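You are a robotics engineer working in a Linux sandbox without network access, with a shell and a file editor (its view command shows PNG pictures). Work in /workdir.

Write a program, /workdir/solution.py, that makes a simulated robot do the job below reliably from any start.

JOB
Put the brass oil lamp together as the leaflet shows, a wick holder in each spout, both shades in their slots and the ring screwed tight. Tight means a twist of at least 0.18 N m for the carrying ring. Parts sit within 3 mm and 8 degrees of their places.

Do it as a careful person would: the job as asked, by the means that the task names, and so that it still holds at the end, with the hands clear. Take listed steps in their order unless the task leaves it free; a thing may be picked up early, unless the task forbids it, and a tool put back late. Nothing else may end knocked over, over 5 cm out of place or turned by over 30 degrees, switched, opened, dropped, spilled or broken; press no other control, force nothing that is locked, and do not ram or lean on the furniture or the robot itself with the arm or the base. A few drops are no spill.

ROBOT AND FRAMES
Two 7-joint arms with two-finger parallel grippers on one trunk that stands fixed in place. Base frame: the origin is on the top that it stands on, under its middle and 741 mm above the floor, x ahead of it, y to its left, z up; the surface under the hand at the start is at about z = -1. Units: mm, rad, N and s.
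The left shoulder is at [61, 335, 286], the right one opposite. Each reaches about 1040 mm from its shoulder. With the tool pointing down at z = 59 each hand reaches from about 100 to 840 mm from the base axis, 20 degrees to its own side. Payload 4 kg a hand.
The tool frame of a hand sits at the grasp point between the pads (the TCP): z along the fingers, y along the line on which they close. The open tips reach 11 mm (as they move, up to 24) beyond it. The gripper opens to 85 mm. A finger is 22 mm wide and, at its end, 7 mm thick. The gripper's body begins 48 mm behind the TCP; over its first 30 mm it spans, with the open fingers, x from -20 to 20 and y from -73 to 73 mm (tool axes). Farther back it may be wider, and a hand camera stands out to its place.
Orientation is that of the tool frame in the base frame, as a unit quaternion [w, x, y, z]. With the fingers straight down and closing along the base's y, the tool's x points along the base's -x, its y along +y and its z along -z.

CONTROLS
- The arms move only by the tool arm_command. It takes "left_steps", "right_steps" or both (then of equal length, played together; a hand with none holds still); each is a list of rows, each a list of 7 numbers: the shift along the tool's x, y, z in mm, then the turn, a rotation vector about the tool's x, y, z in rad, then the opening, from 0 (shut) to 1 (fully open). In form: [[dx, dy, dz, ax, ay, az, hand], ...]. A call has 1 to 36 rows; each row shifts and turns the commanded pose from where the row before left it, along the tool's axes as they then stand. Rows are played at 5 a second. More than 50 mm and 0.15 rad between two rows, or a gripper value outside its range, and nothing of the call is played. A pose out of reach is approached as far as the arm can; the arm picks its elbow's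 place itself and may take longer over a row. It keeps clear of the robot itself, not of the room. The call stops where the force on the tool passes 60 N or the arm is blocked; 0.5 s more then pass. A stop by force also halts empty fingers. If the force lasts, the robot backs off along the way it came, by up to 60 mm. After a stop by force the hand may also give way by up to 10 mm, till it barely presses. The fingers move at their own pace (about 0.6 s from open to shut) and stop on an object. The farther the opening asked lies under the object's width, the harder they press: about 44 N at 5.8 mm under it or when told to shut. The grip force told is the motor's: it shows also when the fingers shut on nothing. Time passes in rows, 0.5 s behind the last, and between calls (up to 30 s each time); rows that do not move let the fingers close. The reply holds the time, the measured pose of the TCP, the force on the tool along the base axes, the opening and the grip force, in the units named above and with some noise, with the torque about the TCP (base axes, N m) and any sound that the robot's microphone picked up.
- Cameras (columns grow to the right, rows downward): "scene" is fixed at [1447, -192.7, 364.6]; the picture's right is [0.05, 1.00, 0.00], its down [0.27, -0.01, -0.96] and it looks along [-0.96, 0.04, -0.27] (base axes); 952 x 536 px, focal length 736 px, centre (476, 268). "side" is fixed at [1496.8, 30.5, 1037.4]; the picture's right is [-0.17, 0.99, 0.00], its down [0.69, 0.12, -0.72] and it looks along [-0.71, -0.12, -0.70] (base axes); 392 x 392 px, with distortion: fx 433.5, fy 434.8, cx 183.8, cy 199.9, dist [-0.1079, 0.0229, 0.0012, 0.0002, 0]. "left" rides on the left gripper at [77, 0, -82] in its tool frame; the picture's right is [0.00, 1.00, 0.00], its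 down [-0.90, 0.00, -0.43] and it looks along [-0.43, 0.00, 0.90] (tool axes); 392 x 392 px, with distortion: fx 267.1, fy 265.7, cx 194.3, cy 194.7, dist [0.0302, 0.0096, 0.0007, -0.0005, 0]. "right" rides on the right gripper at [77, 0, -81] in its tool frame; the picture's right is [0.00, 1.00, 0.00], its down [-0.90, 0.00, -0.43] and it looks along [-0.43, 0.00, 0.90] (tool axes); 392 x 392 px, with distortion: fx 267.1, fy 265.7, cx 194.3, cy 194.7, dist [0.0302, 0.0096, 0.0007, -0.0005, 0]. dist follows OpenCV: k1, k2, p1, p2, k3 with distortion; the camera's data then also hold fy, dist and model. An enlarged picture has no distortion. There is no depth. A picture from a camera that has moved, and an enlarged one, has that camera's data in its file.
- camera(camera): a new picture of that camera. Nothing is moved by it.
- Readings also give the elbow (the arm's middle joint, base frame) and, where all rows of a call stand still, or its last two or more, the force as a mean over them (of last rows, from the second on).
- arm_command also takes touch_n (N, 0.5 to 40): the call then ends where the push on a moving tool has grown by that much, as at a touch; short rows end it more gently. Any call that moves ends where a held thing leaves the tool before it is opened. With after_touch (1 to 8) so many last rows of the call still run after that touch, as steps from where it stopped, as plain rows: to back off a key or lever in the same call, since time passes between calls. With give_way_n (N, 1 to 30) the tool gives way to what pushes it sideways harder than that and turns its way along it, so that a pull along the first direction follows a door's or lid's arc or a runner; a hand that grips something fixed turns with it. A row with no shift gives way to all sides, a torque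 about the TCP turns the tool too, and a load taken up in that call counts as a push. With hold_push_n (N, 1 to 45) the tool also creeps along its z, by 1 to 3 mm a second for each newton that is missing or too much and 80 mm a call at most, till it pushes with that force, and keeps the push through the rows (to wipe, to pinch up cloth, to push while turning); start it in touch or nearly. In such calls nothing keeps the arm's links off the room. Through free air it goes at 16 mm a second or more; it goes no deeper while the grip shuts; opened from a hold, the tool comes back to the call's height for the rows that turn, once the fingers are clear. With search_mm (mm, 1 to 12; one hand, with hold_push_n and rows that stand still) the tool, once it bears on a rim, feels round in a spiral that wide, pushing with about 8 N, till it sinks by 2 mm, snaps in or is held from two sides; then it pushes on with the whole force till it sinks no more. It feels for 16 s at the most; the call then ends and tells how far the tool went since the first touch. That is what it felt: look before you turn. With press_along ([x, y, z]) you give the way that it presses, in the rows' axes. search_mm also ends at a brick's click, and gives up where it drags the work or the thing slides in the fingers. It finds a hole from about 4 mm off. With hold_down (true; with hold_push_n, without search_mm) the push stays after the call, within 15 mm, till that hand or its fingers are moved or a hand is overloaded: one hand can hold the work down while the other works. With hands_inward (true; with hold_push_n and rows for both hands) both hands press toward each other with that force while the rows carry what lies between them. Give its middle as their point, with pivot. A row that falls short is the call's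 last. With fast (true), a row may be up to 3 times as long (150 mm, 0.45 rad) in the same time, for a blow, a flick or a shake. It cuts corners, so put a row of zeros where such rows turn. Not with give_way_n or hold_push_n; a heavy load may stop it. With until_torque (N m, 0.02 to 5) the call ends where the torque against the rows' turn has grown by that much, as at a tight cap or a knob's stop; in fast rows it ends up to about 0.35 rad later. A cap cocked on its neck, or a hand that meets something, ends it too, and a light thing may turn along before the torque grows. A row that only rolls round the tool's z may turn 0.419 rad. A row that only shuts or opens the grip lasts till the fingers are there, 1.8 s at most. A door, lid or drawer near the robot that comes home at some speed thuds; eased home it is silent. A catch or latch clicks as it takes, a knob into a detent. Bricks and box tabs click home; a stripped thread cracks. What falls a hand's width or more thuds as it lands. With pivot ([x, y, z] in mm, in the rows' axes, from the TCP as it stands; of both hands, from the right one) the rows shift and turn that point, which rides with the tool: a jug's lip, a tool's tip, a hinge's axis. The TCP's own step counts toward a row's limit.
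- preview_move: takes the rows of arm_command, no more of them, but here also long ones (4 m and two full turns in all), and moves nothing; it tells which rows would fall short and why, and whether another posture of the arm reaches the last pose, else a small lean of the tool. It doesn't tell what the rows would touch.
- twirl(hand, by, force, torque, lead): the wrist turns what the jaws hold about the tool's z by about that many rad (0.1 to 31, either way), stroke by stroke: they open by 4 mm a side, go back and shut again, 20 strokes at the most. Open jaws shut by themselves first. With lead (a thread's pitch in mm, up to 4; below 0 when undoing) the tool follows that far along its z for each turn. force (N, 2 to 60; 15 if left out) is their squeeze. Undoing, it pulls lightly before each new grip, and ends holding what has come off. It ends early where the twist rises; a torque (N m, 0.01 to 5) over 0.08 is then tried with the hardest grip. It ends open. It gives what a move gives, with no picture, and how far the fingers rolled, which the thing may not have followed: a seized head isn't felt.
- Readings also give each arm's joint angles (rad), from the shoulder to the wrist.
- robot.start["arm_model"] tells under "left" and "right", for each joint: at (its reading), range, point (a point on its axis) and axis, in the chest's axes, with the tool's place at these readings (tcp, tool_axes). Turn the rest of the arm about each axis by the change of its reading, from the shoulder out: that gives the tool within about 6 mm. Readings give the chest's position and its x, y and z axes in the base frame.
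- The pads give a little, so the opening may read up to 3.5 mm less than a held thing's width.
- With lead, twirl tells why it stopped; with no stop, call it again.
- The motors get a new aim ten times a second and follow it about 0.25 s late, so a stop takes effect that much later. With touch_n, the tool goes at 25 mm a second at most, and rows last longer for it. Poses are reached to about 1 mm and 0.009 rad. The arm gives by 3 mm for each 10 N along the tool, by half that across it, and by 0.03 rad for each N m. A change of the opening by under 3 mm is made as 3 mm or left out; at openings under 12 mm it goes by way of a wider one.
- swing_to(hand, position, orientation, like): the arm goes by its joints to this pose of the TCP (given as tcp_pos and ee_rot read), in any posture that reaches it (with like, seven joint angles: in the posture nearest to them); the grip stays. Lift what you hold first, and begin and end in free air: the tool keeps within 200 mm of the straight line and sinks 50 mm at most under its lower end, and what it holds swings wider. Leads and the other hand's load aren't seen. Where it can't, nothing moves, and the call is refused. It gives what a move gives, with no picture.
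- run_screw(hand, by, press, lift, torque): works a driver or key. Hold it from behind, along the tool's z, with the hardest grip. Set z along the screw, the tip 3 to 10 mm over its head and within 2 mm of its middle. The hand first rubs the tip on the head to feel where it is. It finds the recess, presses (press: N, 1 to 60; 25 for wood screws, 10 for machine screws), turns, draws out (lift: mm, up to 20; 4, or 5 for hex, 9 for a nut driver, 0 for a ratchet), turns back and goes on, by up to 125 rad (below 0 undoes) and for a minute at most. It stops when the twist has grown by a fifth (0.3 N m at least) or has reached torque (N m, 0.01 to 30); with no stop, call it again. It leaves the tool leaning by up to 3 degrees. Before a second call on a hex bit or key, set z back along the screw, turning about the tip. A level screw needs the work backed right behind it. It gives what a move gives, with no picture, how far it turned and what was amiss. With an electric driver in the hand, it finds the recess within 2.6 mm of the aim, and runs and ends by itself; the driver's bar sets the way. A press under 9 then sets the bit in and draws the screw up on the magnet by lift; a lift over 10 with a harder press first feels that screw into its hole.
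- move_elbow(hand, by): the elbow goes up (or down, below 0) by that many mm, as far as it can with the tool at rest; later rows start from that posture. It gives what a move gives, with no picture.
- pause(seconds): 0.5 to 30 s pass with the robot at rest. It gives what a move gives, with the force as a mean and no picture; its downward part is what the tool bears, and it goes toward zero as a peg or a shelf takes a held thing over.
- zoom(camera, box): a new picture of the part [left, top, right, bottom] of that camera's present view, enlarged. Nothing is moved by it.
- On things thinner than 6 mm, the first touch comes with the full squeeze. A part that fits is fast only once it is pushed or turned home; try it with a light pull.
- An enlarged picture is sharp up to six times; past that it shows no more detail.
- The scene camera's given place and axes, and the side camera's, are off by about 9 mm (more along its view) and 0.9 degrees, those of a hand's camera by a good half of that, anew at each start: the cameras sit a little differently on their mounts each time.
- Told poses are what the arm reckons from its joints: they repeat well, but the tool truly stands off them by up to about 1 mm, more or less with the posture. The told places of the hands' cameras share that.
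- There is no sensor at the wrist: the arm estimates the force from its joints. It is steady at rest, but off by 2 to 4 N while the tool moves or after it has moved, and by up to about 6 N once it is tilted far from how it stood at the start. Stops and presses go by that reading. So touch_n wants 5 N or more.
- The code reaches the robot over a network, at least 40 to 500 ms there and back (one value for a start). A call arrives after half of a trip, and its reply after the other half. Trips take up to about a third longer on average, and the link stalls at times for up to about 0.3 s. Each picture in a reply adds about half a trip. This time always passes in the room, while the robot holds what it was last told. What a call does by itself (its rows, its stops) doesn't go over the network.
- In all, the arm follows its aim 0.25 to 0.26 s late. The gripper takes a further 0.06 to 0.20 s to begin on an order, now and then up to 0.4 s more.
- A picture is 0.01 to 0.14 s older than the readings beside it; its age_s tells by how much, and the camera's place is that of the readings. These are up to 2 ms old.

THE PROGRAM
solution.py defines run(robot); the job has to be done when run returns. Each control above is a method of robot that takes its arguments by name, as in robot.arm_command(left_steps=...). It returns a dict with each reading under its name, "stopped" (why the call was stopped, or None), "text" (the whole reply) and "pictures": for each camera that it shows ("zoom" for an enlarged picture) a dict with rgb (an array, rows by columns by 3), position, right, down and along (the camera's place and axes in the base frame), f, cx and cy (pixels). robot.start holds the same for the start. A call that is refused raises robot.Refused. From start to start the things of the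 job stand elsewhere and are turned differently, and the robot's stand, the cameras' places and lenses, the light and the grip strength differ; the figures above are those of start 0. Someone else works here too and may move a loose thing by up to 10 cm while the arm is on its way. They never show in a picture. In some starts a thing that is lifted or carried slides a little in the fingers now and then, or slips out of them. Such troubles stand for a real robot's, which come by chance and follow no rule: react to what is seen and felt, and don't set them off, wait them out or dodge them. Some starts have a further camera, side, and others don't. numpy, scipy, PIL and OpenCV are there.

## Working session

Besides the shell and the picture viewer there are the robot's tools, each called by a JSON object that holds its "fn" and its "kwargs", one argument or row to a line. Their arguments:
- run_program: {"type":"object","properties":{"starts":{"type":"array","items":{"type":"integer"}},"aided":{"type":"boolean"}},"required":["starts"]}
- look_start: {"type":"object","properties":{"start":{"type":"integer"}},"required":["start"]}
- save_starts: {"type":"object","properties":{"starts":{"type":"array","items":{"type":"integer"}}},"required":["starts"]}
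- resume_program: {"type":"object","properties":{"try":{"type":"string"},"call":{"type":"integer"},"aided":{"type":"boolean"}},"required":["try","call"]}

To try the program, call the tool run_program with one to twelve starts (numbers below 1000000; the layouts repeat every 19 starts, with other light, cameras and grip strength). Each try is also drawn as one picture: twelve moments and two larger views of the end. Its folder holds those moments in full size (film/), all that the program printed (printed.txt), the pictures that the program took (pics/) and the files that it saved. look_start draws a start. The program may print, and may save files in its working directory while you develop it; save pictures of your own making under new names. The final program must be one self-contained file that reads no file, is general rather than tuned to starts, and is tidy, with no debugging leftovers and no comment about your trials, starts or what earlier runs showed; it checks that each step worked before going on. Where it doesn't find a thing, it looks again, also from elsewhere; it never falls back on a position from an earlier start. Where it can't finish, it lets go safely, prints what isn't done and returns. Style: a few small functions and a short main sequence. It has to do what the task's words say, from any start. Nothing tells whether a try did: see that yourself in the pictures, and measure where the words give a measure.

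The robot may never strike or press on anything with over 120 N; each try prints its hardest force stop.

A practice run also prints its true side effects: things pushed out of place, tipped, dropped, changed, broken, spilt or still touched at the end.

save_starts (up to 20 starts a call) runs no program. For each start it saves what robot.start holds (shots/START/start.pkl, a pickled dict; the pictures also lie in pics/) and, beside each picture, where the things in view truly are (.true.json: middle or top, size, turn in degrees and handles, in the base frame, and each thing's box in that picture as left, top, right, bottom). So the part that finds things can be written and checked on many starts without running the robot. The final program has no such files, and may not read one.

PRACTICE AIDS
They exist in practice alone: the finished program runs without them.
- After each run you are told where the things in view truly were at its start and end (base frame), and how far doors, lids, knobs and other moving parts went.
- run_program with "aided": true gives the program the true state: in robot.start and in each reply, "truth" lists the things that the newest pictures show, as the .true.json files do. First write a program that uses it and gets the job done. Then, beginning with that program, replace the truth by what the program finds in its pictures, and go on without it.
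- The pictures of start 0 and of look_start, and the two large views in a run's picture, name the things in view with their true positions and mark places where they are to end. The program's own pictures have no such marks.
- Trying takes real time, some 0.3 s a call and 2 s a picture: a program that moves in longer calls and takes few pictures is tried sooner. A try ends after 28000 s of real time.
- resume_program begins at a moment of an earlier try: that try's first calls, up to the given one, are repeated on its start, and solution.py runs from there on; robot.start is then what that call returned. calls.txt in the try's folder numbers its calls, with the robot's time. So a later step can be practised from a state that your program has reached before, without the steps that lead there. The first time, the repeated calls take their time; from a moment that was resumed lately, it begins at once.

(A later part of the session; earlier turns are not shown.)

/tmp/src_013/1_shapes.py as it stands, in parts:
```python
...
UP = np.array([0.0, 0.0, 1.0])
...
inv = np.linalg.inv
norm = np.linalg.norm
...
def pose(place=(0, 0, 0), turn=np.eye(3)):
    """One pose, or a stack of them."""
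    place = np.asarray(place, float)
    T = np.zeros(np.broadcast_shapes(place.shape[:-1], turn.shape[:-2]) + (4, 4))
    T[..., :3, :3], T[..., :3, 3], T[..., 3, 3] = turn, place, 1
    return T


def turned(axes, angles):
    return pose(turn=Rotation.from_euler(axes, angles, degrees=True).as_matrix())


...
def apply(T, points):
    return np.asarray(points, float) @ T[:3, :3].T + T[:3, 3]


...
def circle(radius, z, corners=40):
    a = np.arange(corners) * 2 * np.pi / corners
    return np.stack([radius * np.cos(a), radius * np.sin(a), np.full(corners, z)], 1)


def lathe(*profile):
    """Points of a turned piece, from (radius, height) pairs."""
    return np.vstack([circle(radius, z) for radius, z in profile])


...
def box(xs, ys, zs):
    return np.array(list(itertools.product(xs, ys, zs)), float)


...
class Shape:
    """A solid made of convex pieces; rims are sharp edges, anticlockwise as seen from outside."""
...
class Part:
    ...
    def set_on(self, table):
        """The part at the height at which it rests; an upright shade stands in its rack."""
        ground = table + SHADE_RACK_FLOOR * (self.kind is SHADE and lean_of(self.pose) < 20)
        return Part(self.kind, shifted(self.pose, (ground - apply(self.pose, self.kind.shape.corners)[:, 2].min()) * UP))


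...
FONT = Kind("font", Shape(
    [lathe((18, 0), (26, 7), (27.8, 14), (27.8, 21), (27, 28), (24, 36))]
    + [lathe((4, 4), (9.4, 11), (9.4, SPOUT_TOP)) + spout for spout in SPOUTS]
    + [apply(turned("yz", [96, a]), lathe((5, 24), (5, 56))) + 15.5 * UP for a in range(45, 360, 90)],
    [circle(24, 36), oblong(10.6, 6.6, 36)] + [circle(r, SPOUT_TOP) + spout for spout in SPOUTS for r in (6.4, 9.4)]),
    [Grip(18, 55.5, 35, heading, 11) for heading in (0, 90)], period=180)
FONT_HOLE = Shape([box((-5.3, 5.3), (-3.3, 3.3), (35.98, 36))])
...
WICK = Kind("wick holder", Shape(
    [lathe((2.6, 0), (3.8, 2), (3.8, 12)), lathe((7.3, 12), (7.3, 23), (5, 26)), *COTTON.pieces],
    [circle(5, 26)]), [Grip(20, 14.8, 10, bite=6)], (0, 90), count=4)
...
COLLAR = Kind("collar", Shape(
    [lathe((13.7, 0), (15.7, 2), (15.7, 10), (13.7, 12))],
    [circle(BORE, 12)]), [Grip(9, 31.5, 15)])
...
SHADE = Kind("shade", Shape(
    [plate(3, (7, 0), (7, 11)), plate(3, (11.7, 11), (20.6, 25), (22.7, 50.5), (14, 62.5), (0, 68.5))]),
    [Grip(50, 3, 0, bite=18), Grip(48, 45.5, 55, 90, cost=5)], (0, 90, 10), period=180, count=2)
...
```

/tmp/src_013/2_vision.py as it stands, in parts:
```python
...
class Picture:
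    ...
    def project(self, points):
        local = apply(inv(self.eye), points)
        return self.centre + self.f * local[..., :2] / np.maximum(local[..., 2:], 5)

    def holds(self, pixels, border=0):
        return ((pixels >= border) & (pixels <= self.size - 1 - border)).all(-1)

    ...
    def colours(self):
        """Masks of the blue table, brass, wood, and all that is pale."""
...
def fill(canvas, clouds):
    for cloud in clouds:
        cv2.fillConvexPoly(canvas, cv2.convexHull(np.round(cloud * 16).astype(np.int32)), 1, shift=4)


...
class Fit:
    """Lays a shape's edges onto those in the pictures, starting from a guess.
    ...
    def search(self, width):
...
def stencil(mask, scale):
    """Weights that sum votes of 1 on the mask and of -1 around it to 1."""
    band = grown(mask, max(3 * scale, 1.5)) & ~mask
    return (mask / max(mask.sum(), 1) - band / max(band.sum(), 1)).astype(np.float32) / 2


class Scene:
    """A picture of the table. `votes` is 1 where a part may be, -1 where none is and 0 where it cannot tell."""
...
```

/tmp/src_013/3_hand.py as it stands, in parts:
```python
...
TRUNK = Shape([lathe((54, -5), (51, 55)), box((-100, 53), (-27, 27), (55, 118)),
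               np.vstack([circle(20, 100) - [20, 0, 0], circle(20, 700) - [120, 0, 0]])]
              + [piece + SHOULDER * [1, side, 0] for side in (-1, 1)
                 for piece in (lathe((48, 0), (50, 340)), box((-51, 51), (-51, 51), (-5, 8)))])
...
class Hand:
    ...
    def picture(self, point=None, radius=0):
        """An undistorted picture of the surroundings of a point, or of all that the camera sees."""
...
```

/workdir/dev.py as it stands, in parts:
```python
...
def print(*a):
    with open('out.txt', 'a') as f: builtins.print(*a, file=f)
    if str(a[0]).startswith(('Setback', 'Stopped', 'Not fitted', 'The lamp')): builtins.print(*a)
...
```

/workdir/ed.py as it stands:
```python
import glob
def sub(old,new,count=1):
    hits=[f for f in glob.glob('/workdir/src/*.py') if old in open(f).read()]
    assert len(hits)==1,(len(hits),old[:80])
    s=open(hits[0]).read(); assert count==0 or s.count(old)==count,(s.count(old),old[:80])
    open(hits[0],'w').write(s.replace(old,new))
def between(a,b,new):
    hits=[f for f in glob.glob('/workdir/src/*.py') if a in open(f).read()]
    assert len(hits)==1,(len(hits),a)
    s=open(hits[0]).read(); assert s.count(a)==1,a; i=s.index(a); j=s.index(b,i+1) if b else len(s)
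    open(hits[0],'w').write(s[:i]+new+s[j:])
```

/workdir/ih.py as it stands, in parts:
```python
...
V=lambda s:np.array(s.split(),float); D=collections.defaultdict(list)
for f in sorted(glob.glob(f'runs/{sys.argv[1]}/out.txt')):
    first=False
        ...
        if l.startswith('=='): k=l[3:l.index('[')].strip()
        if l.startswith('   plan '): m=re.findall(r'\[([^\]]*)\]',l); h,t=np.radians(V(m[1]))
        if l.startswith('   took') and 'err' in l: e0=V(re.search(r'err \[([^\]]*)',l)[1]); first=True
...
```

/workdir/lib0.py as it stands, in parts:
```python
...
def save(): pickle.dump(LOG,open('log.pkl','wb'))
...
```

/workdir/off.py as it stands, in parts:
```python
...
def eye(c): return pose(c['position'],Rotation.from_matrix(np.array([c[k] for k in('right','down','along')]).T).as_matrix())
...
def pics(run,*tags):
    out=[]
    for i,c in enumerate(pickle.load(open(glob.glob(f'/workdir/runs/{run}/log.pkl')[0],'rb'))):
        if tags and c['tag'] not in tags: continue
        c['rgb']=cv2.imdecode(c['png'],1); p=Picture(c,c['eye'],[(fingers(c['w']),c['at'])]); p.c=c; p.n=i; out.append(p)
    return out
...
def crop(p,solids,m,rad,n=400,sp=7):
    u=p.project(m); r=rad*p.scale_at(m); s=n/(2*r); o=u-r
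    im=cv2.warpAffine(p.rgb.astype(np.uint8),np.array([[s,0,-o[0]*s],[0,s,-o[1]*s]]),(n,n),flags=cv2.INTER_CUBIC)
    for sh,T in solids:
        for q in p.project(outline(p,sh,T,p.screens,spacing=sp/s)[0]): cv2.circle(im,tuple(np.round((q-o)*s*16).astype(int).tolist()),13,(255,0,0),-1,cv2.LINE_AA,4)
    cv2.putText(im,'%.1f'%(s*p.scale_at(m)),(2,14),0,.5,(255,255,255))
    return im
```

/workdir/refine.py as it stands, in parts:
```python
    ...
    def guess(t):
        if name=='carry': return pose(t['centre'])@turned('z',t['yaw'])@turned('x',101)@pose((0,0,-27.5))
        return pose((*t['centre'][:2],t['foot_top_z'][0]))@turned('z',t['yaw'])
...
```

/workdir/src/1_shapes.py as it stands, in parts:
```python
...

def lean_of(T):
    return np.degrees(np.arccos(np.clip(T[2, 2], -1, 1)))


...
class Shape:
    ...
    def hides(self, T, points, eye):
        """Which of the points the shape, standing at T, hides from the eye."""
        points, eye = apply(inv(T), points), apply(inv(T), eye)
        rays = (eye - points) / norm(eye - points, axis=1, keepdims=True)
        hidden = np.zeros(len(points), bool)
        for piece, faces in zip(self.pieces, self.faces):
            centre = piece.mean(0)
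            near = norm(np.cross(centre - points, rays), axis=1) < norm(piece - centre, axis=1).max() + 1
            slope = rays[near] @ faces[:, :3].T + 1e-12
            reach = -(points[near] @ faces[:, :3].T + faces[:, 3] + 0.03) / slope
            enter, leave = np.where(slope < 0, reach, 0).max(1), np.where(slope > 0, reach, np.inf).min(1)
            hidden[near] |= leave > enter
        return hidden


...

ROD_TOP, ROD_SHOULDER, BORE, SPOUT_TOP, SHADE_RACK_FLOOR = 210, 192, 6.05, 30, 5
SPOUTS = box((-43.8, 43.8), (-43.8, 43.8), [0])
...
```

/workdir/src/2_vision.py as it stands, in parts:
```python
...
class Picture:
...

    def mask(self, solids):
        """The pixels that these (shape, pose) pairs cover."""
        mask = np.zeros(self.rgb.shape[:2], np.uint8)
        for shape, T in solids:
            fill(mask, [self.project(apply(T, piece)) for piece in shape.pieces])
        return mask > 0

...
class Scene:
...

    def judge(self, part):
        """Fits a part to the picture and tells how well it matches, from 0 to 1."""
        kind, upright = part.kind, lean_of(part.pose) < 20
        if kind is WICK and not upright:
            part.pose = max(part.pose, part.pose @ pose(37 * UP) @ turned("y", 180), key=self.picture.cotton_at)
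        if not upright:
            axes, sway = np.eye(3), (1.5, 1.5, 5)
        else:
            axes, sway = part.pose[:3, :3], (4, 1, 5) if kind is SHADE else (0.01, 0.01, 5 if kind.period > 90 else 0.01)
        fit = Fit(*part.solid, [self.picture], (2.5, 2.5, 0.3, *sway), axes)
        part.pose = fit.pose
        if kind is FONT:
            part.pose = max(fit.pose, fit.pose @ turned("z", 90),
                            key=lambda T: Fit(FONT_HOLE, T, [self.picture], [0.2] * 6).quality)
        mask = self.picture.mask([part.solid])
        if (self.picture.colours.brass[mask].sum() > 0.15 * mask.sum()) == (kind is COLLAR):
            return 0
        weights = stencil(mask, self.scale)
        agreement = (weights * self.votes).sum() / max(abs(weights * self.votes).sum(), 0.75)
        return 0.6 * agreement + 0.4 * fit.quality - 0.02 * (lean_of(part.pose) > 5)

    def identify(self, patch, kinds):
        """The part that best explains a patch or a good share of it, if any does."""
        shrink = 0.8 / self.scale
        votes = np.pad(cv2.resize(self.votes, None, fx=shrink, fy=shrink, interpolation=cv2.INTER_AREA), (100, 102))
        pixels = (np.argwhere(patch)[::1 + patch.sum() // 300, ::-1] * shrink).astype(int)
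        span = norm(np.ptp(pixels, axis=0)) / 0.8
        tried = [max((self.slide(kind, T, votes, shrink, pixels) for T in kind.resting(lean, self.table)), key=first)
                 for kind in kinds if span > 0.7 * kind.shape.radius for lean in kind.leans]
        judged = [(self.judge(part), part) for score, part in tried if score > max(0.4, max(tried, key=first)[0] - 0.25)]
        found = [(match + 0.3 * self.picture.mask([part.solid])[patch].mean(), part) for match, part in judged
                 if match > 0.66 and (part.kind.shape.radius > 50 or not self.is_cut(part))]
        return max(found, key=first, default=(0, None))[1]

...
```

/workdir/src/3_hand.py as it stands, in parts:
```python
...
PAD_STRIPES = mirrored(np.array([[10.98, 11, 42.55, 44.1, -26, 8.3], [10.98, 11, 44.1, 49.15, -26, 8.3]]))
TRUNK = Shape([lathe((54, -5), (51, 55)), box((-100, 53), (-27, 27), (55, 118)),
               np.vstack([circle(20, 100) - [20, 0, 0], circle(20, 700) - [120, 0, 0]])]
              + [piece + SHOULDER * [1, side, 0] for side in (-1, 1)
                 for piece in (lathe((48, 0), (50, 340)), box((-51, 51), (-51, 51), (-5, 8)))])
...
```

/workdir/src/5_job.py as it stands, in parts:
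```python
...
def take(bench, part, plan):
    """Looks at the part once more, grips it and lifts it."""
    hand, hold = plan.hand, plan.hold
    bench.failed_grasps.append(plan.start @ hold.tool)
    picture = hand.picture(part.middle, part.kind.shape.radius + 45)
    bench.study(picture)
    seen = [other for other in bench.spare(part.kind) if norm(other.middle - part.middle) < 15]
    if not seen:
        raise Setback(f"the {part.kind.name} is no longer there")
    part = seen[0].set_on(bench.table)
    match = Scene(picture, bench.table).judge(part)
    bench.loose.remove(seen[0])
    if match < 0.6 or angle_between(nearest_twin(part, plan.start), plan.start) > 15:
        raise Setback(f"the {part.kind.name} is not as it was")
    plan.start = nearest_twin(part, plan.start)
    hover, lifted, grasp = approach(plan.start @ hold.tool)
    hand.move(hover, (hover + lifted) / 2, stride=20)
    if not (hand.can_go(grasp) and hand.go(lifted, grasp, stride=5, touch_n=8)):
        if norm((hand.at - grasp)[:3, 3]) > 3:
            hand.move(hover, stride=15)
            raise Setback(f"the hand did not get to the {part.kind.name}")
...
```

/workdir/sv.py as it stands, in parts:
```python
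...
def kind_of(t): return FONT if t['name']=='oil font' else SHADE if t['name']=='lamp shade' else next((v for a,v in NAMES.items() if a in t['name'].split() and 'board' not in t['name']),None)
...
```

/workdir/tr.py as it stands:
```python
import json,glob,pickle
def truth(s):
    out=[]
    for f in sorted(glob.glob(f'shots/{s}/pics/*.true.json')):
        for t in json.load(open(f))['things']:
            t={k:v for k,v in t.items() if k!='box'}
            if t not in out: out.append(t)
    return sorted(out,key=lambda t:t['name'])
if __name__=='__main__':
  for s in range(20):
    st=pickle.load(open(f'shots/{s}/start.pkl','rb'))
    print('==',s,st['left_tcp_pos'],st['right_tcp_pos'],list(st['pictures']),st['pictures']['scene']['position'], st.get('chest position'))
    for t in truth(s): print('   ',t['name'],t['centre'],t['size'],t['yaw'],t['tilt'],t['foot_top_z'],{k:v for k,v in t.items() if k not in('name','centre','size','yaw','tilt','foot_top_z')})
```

View /tmp/m.png

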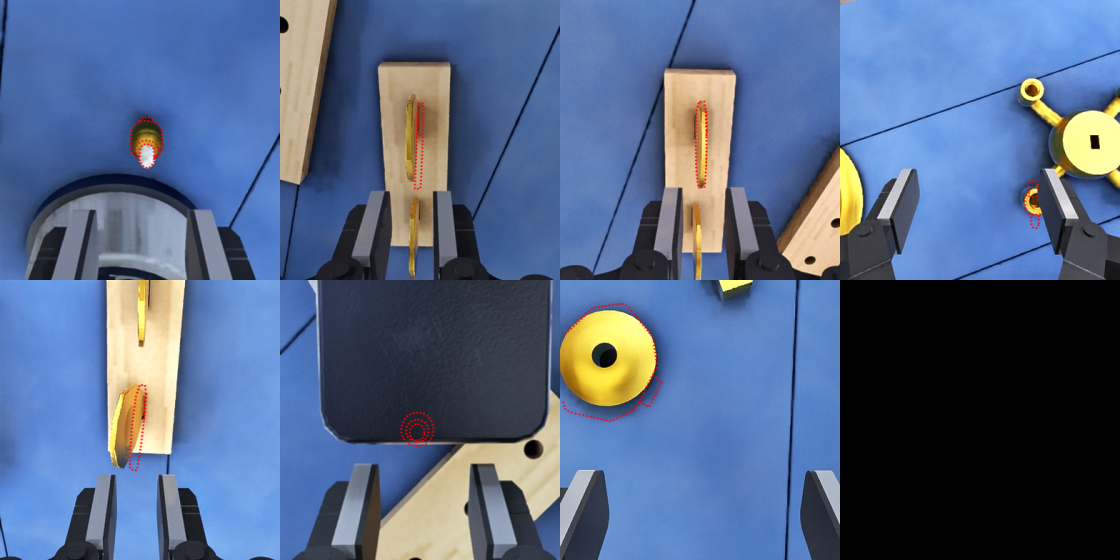

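```bash
cd /workdir && cat > /tmp/e3.py <<'EOF'
import sys; sys.path.insert(0,'/workdir')
from ed import *
sub('''            fill(mask, [self.project(apply(T, piece)) for piece in shape.pieces])
''','''            ahead = [piece for piece in shape.pieces if apply(inv(self.eye) @ T, piece)[:, 2].max() > 5]
            fill(mask, [self.project(apply(T, piece)) for piece in ahead])
''')
sub('''TRUNK = Shape([lathe((54, -5), (51, 55)), box((-100, 53), (-27, 27), (55, 118)),
               np.vstack([circle(20, 100) - [20, 0, 0], circle(20, 700) - [120, 0, 0]])]
''','''TRUNK = Shape([lathe((54, -5), (51, 55)), box((-100, 53), (-27, 27), (55, 118))]
              + [np.vstack([circle(20, z) - [z / 6 + 3, 0, 0] for z in (low, low + 50)]) for low in range(100, 700, 50)]
''')
between('''    def judge(self, part):''','''    def identify''','''    def match(self, kind, guess):
        """Fits a resting part to the picture; gives how well it matches, from 0 to 1, and the part."""
        if lean_of(guess) > 20:
            axes, spread = np.eye(3), (2, 4, 4, 5) if kind is SHADE else (0.3, 1.5, 1.5, 5)
        else:
            axes, spread = guess[:3, :3], (0.3, 3, 1, 4) if kind is SHADE else (0.3, 0.01, 0.01, 5 * (kind.period > 90))
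        fit = Fit(kind.shape, guess, [self.picture], (2.5, 2.5, *spread), axes)
        mask = self.picture.mask([(kind.shape, fit.pose)])
        weights = stencil(mask, self.scale)
        agreement = (weights * self.votes).sum() / max(abs(weights * self.votes).sum(), 0.75)
        right_colour = (self.picture.colours.brass[mask].sum() > 0.15 * mask.sum()) != (kind is COLLAR)
        return right_colour * (0.6 * agreement + 0.4 * fit.quality - 0.02 * (lean_of(guess) > 5)), Part(kind, fit.pose)

    def judge(self, part):
        """The best match of a part near its pose, or in one that looks much the same."""
        kind, guesses = part.kind, [part.pose]
        if kind is WICK and lean_of(part.pose) > 20:
            guesses = [max(part.pose, part.pose @ pose(37 * UP) @ turned("y", 180), key=self.picture.cotton_at)]
        elif kind is SHADE and lean_of(part.pose) < 20:
            plumb = pose(part.middle) @ turned("z", yaw_of(part.pose))
            guesses = [plumb @ turned("x", lean) @ pose(-kind.shape.middle) for lean in (0, 0, 0, -11, -11, 11, 11)]
        match, part = max((self.match(kind, guess) for guess in guesses), key=first)
        if kind is FONT:
            part.pose = max(part.pose, part.pose @ turned("z", 90),
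                            key=lambda T: Fit(FONT_HOLE, T, [self.picture], [0.2] * 6).quality)
        return match, part

''')
sub('judged = [(self.judge(part), part) for','judged = [self.judge(part) for')
sub('''    part = seen[0].set_on(bench.table)
    match = Scene(picture, bench.table).judge(part)
''','''    match, part = Scene(picture, bench.table).judge(seen[0].set_on(bench.table))
''')
sub('''def lean_of(T):''','''def yaw_of(T):
    return np.degrees(np.arctan2(T[1, 0], T[0, 0]))


def lean_of(T):''')
EOF
python /tmp/e3.py; cat > /tmp/sh.py <<'EOF'
import sys; sys.path.insert(0,'/workdir')
from sv import *
ims=[]
for d in sorted(glob.glob('/workdir/runs/01[23]_*')):
    s=int(d.split('start')[1]); table=[t for t in truth(s) if 'foot' in t['name']][0]['centre'][2]-105.6
    for p in pics(d.split('/')[-1],'take'):
        if p.c['fits'] and p.c['fits'][-1][0]=='SHADE' and lean_of(p.c['fits'][-1][3])<15 or (d[-10:],p.n)==('013_start1',92):
            p.screens.append((TRUNK,pose())); k=globals()[p.c['fits'][-1][0]]
            m,q=Scene(p,table).judge(Part(k,p.c['fits'][-1][3]).set_on(table)); c=apply(q.pose,(0,0,34))
            t=min([t for t in p.c['truth'] if kind_of(t)],key=lambda t:norm(c-t['centre']))
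            print(d[-10:],p.n,round(m,2),((c-t['centre'])@q.pose[:3,:3]).round(1),round((yaw_of(q.pose)-t['yaw']+90)%180-90,1),round(lean_of(q.pose),1),t['tilt'])
            ims.append((m,crop(p,[q.solid],c,45,200)))
ims.sort(key=first); Image.fromarray(np.hstack([i for _,i in ims[:6]])).save('/tmp/m.png')
EOF
python /tmp/sh.py
```

```text
012_start0 86 0.76 [-0.7  0.3 -0.5] 0.0 0.6 0
012_start0 90 0.82 [-1.   0.2 -0.6] 0.1 0.2 0
12_start19 83 0.73 [-0.2 -0.1 -0.5] 0.4 0.3 0
12_start19 87 0.72 [-0.2  0.  -0.5] 0.4 0.2 0
012_start6 87 0.75 [ 0.1  0.2 -1.5] 1.0 1.0 0
012_start6 91 0.66 [-0.4  1.2 -2.5] 1.5 9.4 12
012_start6 218 0.66 [-0.2  0.6 -1.3] -3.0 9.8 12
013_start1 92 0.35 [-0.1 -0.2 14.4] 37.0 0.0 0
013_start1 140 0.67 [ 1.1  0.  -1.5] -0.8 0.3 0
013_start1 142 0.77 [ 0.5 -0.8 -1.5] -0.6 0.4 0
013_start1 160 0.85 [-0.3  0.4 -1.5] -1.2 0.4 0
13_start11 100 0.75 [ 0.7  0.5 -1.5] 0.7 0.2 0
13_start11 104 0.76 [-0.4  0.1 -1.5] 0.2 0.7 0
13_start13 83 0.77 [-0.9  0.8 -1.5] 0.8 0.5 0
13_start13 87 0.73 [-1.2  0.1 -1.5] 0.0 0.6 0
13_start19 83 0.71 [-0.4  0.1 -0.5] 0.1 0.2 0
13_start19 85 0.74 [ 0.  -0.6 -0.8] 2.1 2.5 0
13_start19 118 0.63 [-0.8  0.2 -1.3] 0.6 11.7 12
013_start2 88 0.86 [ 0.5 -0.5 -1.5] -0.4 0.5 0
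013_start2 92 0.67 [-0.4 -0.  -1.4] 0.4 0.3 0
013_start3 83 0.64 [ 0.8 -1.6 -0.5] 0.5 0.3 0
013_start3 87 0.75 [ 0.5  1.1 -0.5] 0.4 0.1 0
013_start7 88 0.84 [-1.4 -0.2 -1.8] 0.5 11.8 12
013_start7 91 0.81 [-0.6 -0.2 -1.6] 2.1 0.1 0
013_start7 95 0.64 [ 0.8  0.1 -0.9] 0.2 11.9 12
013_start8 118 0.75 [ 0.9  0.3 -1.6] 0.4 0.1 0
013_start8 122 0.78 [ 0.6  0.  -1.5] 0.9 0.5 0
013_start9 60 0.62 [ 3.1 21.6 26.3] 20.6 13.6 0
013_start9 109 0.65 [ 1.4 -0.  -1.5] 0.9 0.1 0
013_start9 113 0.72 [-0.6 -0.4 -1.5] 0.3 0.2 0
```

View /tmp/m.png

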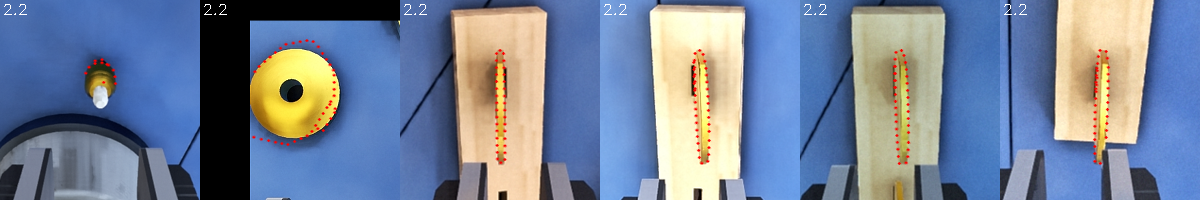

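```bash
cd /workdir && cat > /tmp/e4.py <<'EOF'
import sys; sys.path.insert(0,'/workdir')
from ed import *
sub('''            ahead = [piece for piece in shape.pieces if apply(inv(self.eye) @ T, piece)[:, 2].max() > 5]
            fill(mask, [self.project(apply(T, piece)) for piece in ahead])
''','''            pieces = [self.part_ahead(apply(T, piece)) for piece in shape.pieces]
            fill(mask, [self.project(piece) for piece in pieces if len(piece)])
''')
sub('''    def mask(self, solids):''','''    def part_ahead(self, piece):
        """What lies ahead of the camera of a convex piece."""
        depths = apply(inv(self.eye), piece)[:, 2:] - 5
        ahead = depths[:, 0] > 0
        shares = depths[ahead, None] / (depths[ahead, None] - depths[~ahead])
        cuts = piece[ahead, None] + shares * (piece[~ahead] - piece[ahead, None])
        return np.vstack([piece[ahead], cuts.reshape(-1, 3)])

    def mask(self, solids):''')
sub('''TRUNK = Shape([lathe((54, -5), (51, 55)), box((-100, 53), (-27, 27), (55, 118))]
              + [np.vstack([circle(20, z) - [z / 6 + 3, 0, 0] for z in (low, low + 50)]) for low in range(100, 700, 50)]
''','''TRUNK = Shape([lathe((54, -5), (51, 55)), box((-100, 53), (-27, 27), (55, 118)),
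               np.vstack([circle(20, 100) - [20, 0, 0], circle(20, 700) - [120, 0, 0]])]
''')
sub('hidden[near] |= leave > enter','hidden[near] |= np.minimum(leave, norm(eye - points[near], axis=1)) > enter')
sub('210, 192, 6.05, 30, 5','210, 192, 6.05, 30, 6')
sub('if match < 0.6 or','if match < 0.55 or')
EOF
python /tmp/e4.py; cat > hm.py <<'EOF'
"""seating stats: python hm.py RUNGLOB"""
import sys,re,glob,numpy as np,collections
D=collections.defaultdict(list); C=collections.defaultdict(list); V=lambda s:np.array(s.replace(',',' ').split(),float)
for f in sorted(glob.glob(f'runs/{sys.argv[1]}/out.txt')):
    for l in open(f):
        if l.startswith('=='): k=l[3:l.index('[')].strip()
        if l.startswith('   plan '): h=np.radians(V(re.findall(r'\[([^\]]*)\]',l)[1])[0])
        if l.startswith('   home'): D[k].append(V(re.search(r'\[([^\]]*)',l)[1])[2])
        m=re.search(r'first touch: \[([^\]]*)',l)
        if m: x,y,z=V(m[1]); C[k].append(f"{f.split('start')[1].split('/')[0]}:({x*np.cos(h)+y*np.sin(h):.1f},{y*np.cos(h)-x*np.sin(h):.1f},{z:.0f})")
for k,v in D.items(): print(k,len(v),np.percentile(v,[0,25,50,75,100]).round(1),'searches',*C[k])
EOF
python hm.py '013*'; python ih.py '013*'
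```

```text
vase 12 [-0.4  0.2  0.6  0.9  1.6] searches
ball 12 [-0.5  0.7  0.7  0.8  1.5] searches
font 12 [-0.3  0.2  0.4  0.6  1. ] searches 13:(0.0,0.2,0)
wick holder 47 [-0.3  0.2  0.4  0.7  2. ] searches
font cover 11 [-0.1  0.2  0.6  0.7  1.3] searches
shade arm 10 [-1.2 -0.4 -0.1 -0.   1.4] searches 3:(-0.4,-0.1,-56)
spool 10 [-0.4 -0.1  0.2  0.4  0.8] searches
collar 10 [-1.   0.7  1.2  2.2  2.9] searches
carrying ring 9 [3.6 4.4 4.6 4.8 5.4] searches
shade 18 [-0.4  0.7  1.   1.2  1.4] searches
013_start10 carrying ring true drop -0.4 fit up 1.9 fw -0.9 errz 0.3 errfw 1.1 tilt 7 rot [-4.1  1.2 -4. ] pic 82 q 0.58
013_start13 carrying ring true drop -1.6 fit up 0.2 fw 1.7 errz -1.8 errfw -1.0 tilt 3 rot [ 0.5 -0.2 -0.6] pic 79 q 0.81
013_start19 shade true drop -2.8 fit up 0.5 fw -0.2 errz -2.9 errfw -0.2 tilt 1 rot [-0.1  0.1  0.3] pic 86 q 0.9
013_start6 vase true drop 0.5 fit up 0.4 fw -1.5 errz 0.4 errfw -0.3 tilt 3 rot [-1.8  0.3 -2.6] pic 35 q 0.95
013_start6 font true drop 2.9 fit up -2.2 fw -4.0 errz 0.4 errfw 1.0 tilt 0 rot [-0.1 -0.1  0.2] pic 43 q 0.95
013_start8 ball true drop 3.0 fit up -2.0 fw 0.6 errz 0.8 errfw 0.0 tilt 2 rot [-0.1 -0.4 -0.2] pic 45 q 0.89
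013_start8 collar true drop -2.2 fit up 0.2 fw -1.4 errz -2.3 errfw -0.6 tilt 3 rot [0.2 0.1 0. ] pic 108 q 0.75
vase 13 errz,errfw,drop mean [-0.   0.2  0. ] sd [0.3 0.4 0.6]
ball 12 errz,errfw,drop mean [0.2 0.3 0.3] sd [0.7 0.5 1. ]
font 12 errz,errfw,drop mean [-0.2  0.1  0.2] sd [0.5 0.5 1. ]
wick holder 57 errz,errfw,drop mean [0.1 0.3 0. ] sd [0.7 0.6 0.6]
font cover 11 errz,errfw,drop mean [-0.2  0.1  0. ] sd [0.5 0.6 0.5]
shade arm 10 errz,errfw,drop mean [-1.   0.4 -0.1] sd [0.5 0.5 0.7]
spool 10 errz,errfw,drop mean [-0.8  0.1 -0.3] sd [0.5 0.4 0.5]
collar 10 errz,errfw,drop mean [ 0.3  0.2 -0.1] sd [1.3 0.7 1. ]
carrying ring 29 errz,errfw,drop mean [-0.8  0.2 -0.3] sd [0.8 0.8 0.7]
shade 18 errz,errfw,drop mean [-0.2  0.6  0.1] sd [1.  0.8 1. ]
```

```bash
cd /workdir && cat > /tmp/p.py <<'EOF'
import sys; sys.path.insert(0,'/workdir')
from pl import *
m=np.array([468.5,-252,8.]); n=np.array([np.cos(np.radians(24)),np.sin(np.radians(24)),0])
P=[(float((p.eye[:3,3]-m)@n/(p.eye[2,3]-8)),p) for p in pics('013_start5') if p.c['t']>400 and p.f>500 and p.holds(p.project(m),100)]
P.sort(key=first); print([(round(a,2),p.n) for a,p in P])
Image.fromarray(np.hstack([crop(p,[],m,95,400) for _,p in (P[0],P[-1])])).save('/tmp/m.png')
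EOF
python /tmp/p.py
```

```text
[(-0.44, 200), (-0.41, 241), (-0.0, 116), (-0.0, 91), (-0.0, 228), (0.0, 135), (0.03, 68), (0.11, 138), (0.13, 71), (0.13, 153), (0.16, 178), (0.32, 176), (0.32, 151), (0.4, 204), (0.43, 110)]
```

View /tmp/m.png

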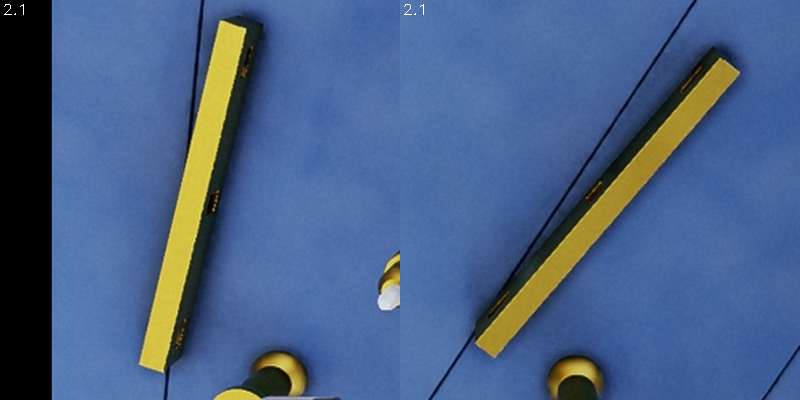

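```bash
cd /workdir; wc -l src/*.py dev.py mock.py; cat src/1_shapes.py
```

```text
  263 src/1_shapes.py
  310 src/2_vision.py
  202 src/3_hand.py
  279 src/4_bench.py
  450 src/5_job.py
   80 dev.py
   87 mock.py
 1671 total
"""Assembles the brass oil lamp in the leaflet's order.

Lengths are in mm, angles in degrees, poses are 4 x 4 matrices in the base frame.
"""
import collections
import contextlib
import itertools
import operator
from dataclasses import dataclass
from functools import cached_property
from types import SimpleNamespace

import cv2
import numpy as np
from scipy import ndimage
from scipy.spatial import ConvexHull, cKDTree
from scipy.spatial.transform import Rotation

UP = np.array([0.0, 0.0, 1.0])
RANDOM = np.random.default_rng(0)
inv = np.linalg.inv
norm = np.linalg.norm
first = operator.itemgetter(0)


class Setback(Exception):
    """A step did not work and has to be tried anew."""


# ---------------------------------------------------------------- poses

def pose(place=(0, 0, 0), turn=np.eye(3)):
    """One pose, or a stack of them."""
    place = np.asarray(place, float)
    T = np.zeros(np.broadcast_shapes(place.shape[:-1], turn.shape[:-2]) + (4, 4))
    T[..., :3, :3], T[..., :3, 3], T[..., 3, 3] = turn, place, 1
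    return T


def turned(axes, angles):
    return pose(turn=Rotation.from_euler(axes, angles, degrees=True).as_matrix())


def shifted(T, by):
    return pose(by) @ T


def apply(T, points):
    return np.asarray(points, float) @ T[:3, :3].T + T[:3, 3]


def wrapped(angle):
    return (angle + 180) % 360 - 180


def angle_between(A, B):
    return np.degrees(Rotation.from_matrix(A[:3, :3].T @ B[:3, :3]).magnitude())


def yaw_of(T):
    return np.degrees(np.arctan2(T[1, 0], T[0, 0]))


def lean_of(T):
    return np.degrees(np.arccos(np.clip(T[2, 2], -1, 1)))


# ---------------------------------------------------------------- shapes

def circle(radius, z, corners=40):
    a = np.arange(corners) * 2 * np.pi / corners
    return np.stack([radius * np.cos(a), radius * np.sin(a), np.full(corners, z)], 1)


def lathe(*profile):
    """Points of a turned piece, from (radius, height) pairs."""
    return np.vstack([circle(radius, z) for radius, z in profile])


def oblong(length, width, z):
    return np.array([[-1, -1, 0], [1, -1, 0], [1, 1, 0], [-1, 1, 0]]) * [length / 2, width / 2, 0] + z * UP


def box(xs, ys, zs):
    return np.array(list(itertools.product(xs, ys, zs)), float)


def plate(thickness, *half_outline):
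    return np.vstack([box((-x, x), (-thickness / 2, thickness / 2), [z]) for x, z in half_outline])


def hoop(radius, wire, height, links=18):
    """A ring of round wire in the xz plane, as links whose thinner ends lie inside their neighbours."""
    link = np.vstack([apply(turned("y", 360 * along / links), circle(size * wire, 0, 16) + [radius, 0, 0])
                      for along, size in ((-0.9, 0.5), (-0.5, 1), (0.5, 1), (0.9, 0.5))])
    return [apply(turned("y", 360 * i / links), link) + height * UP for i in range(links)]


class Shape:
    """A solid made of convex pieces; rims are sharp edges, anticlockwise as seen from outside."""

    def __init__(self, pieces, rims=()):
        self.pieces, self.rims = list(pieces), list(rims)
        self.faces = [np.unique(ConvexHull(p).equations.round(6), axis=0) for p in self.pieces]
        self.corners = np.vstack(self.pieces)
        self.bounds = np.r_[np.c_[self.corners.min(0), self.corners.max(0)].ravel(), 0][None]
        self._skins = {}
        self.middle = self.skin(5)[:, 2].mean() * UP
        self.radius = norm(self.corners - self.middle, axis=1).max()

    def skin(self, spacing):
        """Points spread over the surface."""
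        if spacing not in self._skins:
            facets = np.vstack([p[ConvexHull(p).simplices] for p in self.pieces])
            areas = norm(np.cross(facets[:, 1] - facets[:, 0], facets[:, 2] - facets[:, 0]), axis=1)
            facets = np.repeat(facets, np.ceil(3 * areas / spacing ** 2).astype(int), 0)
            points = np.einsum("nk,nkd->nd", RANDOM.dirichlet([1, 1, 1], len(facets)), facets)
            points = np.vstack([self.corners, points])
            self._skins[spacing] = points[np.unique(points // spacing, axis=0, return_index=True)[1]]
        return self._skins[spacing]

    def hides(self, T, points, eye):
        """Which of the points the shape, standing at T, hides from the eye."""
        points, eye = apply(inv(T), points), apply(inv(T), eye)
        rays = (eye - points) / norm(eye - points, axis=1, keepdims=True)
        hidden = np.zeros(len(points), bool)
        for piece, faces in zip(self.pieces, self.faces):
            centre = piece.mean(0)
            near = norm(np.cross(centre - points, rays), axis=1) < norm(piece - centre, axis=1).max() + 1
            slope = rays[near] @ faces[:, :3].T + 1e-12
            reach = -(points[near] @ faces[:, :3].T + faces[:, 3] + 0.03) / slope
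            enter, leave = np.where(slope < 0, reach, 0).max(1), np.where(slope > 0, reach, np.inf).min(1)
            hidden[near] |= np.minimum(leave, norm(eye - points[near], axis=1)) > enter
        return hidden


# ---------------------------------------------------------------- the lamp

@dataclass(eq=False)
class Grip:
    """A way to hold an upright part: where, how wide, at which tilt best and how deep in the fingers."""
    height: float
    width: float
    tilt: float
    heading: float = 0
    bite: int = 15
    cost: float = 0


@dataclass(eq=False)
class Kind:
    """A sort of part; it may rest at any of its leans, and looks the same again after `period` degrees."""
    name: str
    shape: Shape
    grips: list
    leans: tuple = (0,)
    period: int = 15
    count: int = 1

    def twins(self, T):
        return T @ turned("z", np.arange(0, 360, self.period)[:, None])

    def resting(self, lean, table):
        """The poses in which the part can rest above the origin at this lean."""
        yaws = np.arange(0, 360 if lean % 180 else self.period, 5 if self.shape.radius > 50 else 15)
        return turned("z", yaws[:, None]) @ Part(self, turned("x", lean)).set_on(table).pose


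@dataclass(eq=False)
class Part:
    kind: Kind
    pose: np.ndarray

    @property
    def middle(self):
        return apply(self.pose, self.kind.shape.middle)

    @property
    def solid(self):
        return self.kind.shape, self.pose

    def set_on(self, table):
        """The part at the height at which it rests; an upright shade stands in its rack."""
        ground = table + SHADE_RACK_FLOOR * (self.kind is SHADE and lean_of(self.pose) < 20)
        return Part(self.kind, shifted(self.pose, (ground - apply(self.pose, self.kind.shape.corners)[:, 2].min()) * UP))


@dataclass(eq=False)
class Seat:
    """Where a part belongs on the part that carries it.

    It slides down by `depth` to get there, has nothing to catch on in the last `leeway` of that,
    and is let go `release` above its place (below 0: when it touches).
    """
    kind: Kind
    carrier: Kind
    place: np.ndarray
    depth: float
    leeway: float = 6
    release: float = -2


ROD_TOP, ROD_SHOULDER, BORE, SPOUT_TOP, SHADE_RACK_FLOOR = 210, 192, 6.05, 30, 6
SPOUTS = box((-43.8, 43.8), (-43.8, 43.8), [0])
SLOTS = box((-72, 72), [0], [0])

PIN = lathe((3, ROD_SHOULDER), (3, 208.2), (2, ROD_TOP))
BAR_TOP = oblong(9.7, 5.7, ROD_SHOULDER - 0.7)
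BAR = np.vstack([oblong(8.4, 4.4, ROD_SHOULDER), BAR_TOP, oblong(9.7, 5.7, 22)])
ROD = Shape([BAR, PIN], [BAR_TOP, circle(2, ROD_TOP)])
FOOT = Kind("foot", Shape(
    [lathe((66.5, 0), (66.5, 4), (55, 9), (40, 15), (22, 20), (20, 22)), BAR, PIN],
    [circle(20, 22)]), [], period=180)
VASE = Kind("vase", Shape(
    [lathe((17, 0), (17, 4), (12, 8)), lathe((10.5, 35), (14, 39), (14, 42)),
     lathe((12, 8), (15.5, 11), (18.3, 15), (19.7, 19), (19.7, 23), (18.2, 27), (15, 31), (10.5, 36))],
    [circle(14, 42), circle(BORE, 42), circle(17, 0)[::-1], circle(BORE, 0)[::-1]]),
    [Grip(21, 39.4, 57)], (0, 82, 180))
BALL = Kind("ball", Shape(
    [lathe((11, 0), (14.5, 3), (16, 6.5), (16.4, 10), (16, 13.5), (14.5, 17), (11, 20))],
    [circle(BORE, 20)]), [Grip(10, 32, 55)])
FONT = Kind("font", Shape(
    [lathe((18, 0), (26, 7), (27.8, 14), (27.8, 21), (27, 28), (24, 36))]
    + [lathe((4, 4), (9.4, 11), (9.4, SPOUT_TOP)) + spout for spout in SPOUTS]
    + [apply(turned("yz", [96, a]), lathe((5, 24), (5, 56))) + 15.5 * UP for a in range(45, 360, 90)],
    [circle(24, 36), oblong(10.6, 6.6, 36)] + [circle(r, SPOUT_TOP) + spout for spout in SPOUTS for r in (6.4, 9.4)]),
    [Grip(18, 55.5, 35, heading, 11) for heading in (0, 90)], period=180)
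FONT_HOLE = Shape([box((-5.3, 5.3), (-3.3, 3.3), (35.98, 36))])
COTTON = Shape([lathe((3.1, 26), (3.1, 34), (2, 37))])
WICK = Kind("wick holder", Shape(
    [lathe((2.6, 0), (3.8, 2), (3.8, 12)), lathe((7.3, 12), (7.3, 23), (5, 26)), *COTTON.pieces],
    [circle(5, 26)]), [Grip(20, 14.8, 10, bite=6)], (0, 90), count=4)
COVER = Kind("font cover", Shape(
    [lathe((24.4, 0), (24.4, 8), (18.8, 11.5), (11, 14))],
    [circle(BORE, 14), circle(24.4, 8)]), [Grip(7, 48.8, 25)])
BEAM = Kind("shade arm", Shape(
    [box((-90, 90), (-8, 8), (0, 12))],
    [oblong(180, 16, 12), oblong(10.6, 6.6, 12)] + [oblong(15.5, 4.3, 12) + slot for slot in SLOTS]),
    [Grip(15, 16, 25)], period=180)
SPOOL = Kind("spool", Shape(
    [lathe((14, 0), (13.5, 4), (9, 7)), lathe((9, 7), (10, 20), (9, 33)), lathe((9, 33), (13.5, 36), (14, 40))],
    [circle(14, 40), circle(BORE, 40), circle(14, 0)[::-1], circle(BORE, 0)[::-1]]), [Grip(38, 28, 20)], (0, 90))
COLLAR = Kind("collar", Shape(
    [lathe((13.7, 0), (15.7, 2), (15.7, 10), (13.7, 12))],
    [circle(BORE, 12)]), [Grip(9, 31.5, 15)])
RING = Kind("carrying ring", Shape(
    [lathe((10.8, 0), (10.8, 12.8), (7, 17.5))] + hoop(16.1, 3.3, 33.3),
    [circle(10.8, 0)[::-1]]), [Grip(49, 6.6, 0, bite=20), Grip(33, 39, -45, 90, cost=5)], (0, 101), period=180)
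SHADE = Kind("shade", Shape(
    [plate(3, (7, 0), (7, 11)), plate(3, (11.7, 11), (20.6, 25), (22.7, 50.5), (14, 62.5), (0, 68.5))]),
    [Grip(50, 3, 0, bite=18), Grip(48, 45.5, 55, 90, cost=5)], (0, 90, 10), period=180, count=2)


def on_rod(kind, height):
    return Seat(kind, FOOT, height * UP, ROD_TOP - height, np.clip(ROD_SHOULDER - height - 3, 3, 12))


KINDS = [VASE, BALL, FONT, WICK, COVER, BEAM, SPOOL, COLLAR, RING, SHADE]
STEPS = [on_rod(VASE, 22), on_rod(BALL, 64), on_rod(FONT, 84),
         *[Seat(WICK, FONT, spout + 18 * UP, 12, release=3) for spout in SPOUTS],
         on_rod(COVER, 120), on_rod(BEAM, 134), on_rod(SPOOL, 146), on_rod(COLLAR, 186),
         Seat(RING, FOOT, 198 * UP, 12, 8),
         *[Seat(SHADE, BEAM, slot + UP, 11, release=1.5) for slot in SLOTS]]
```

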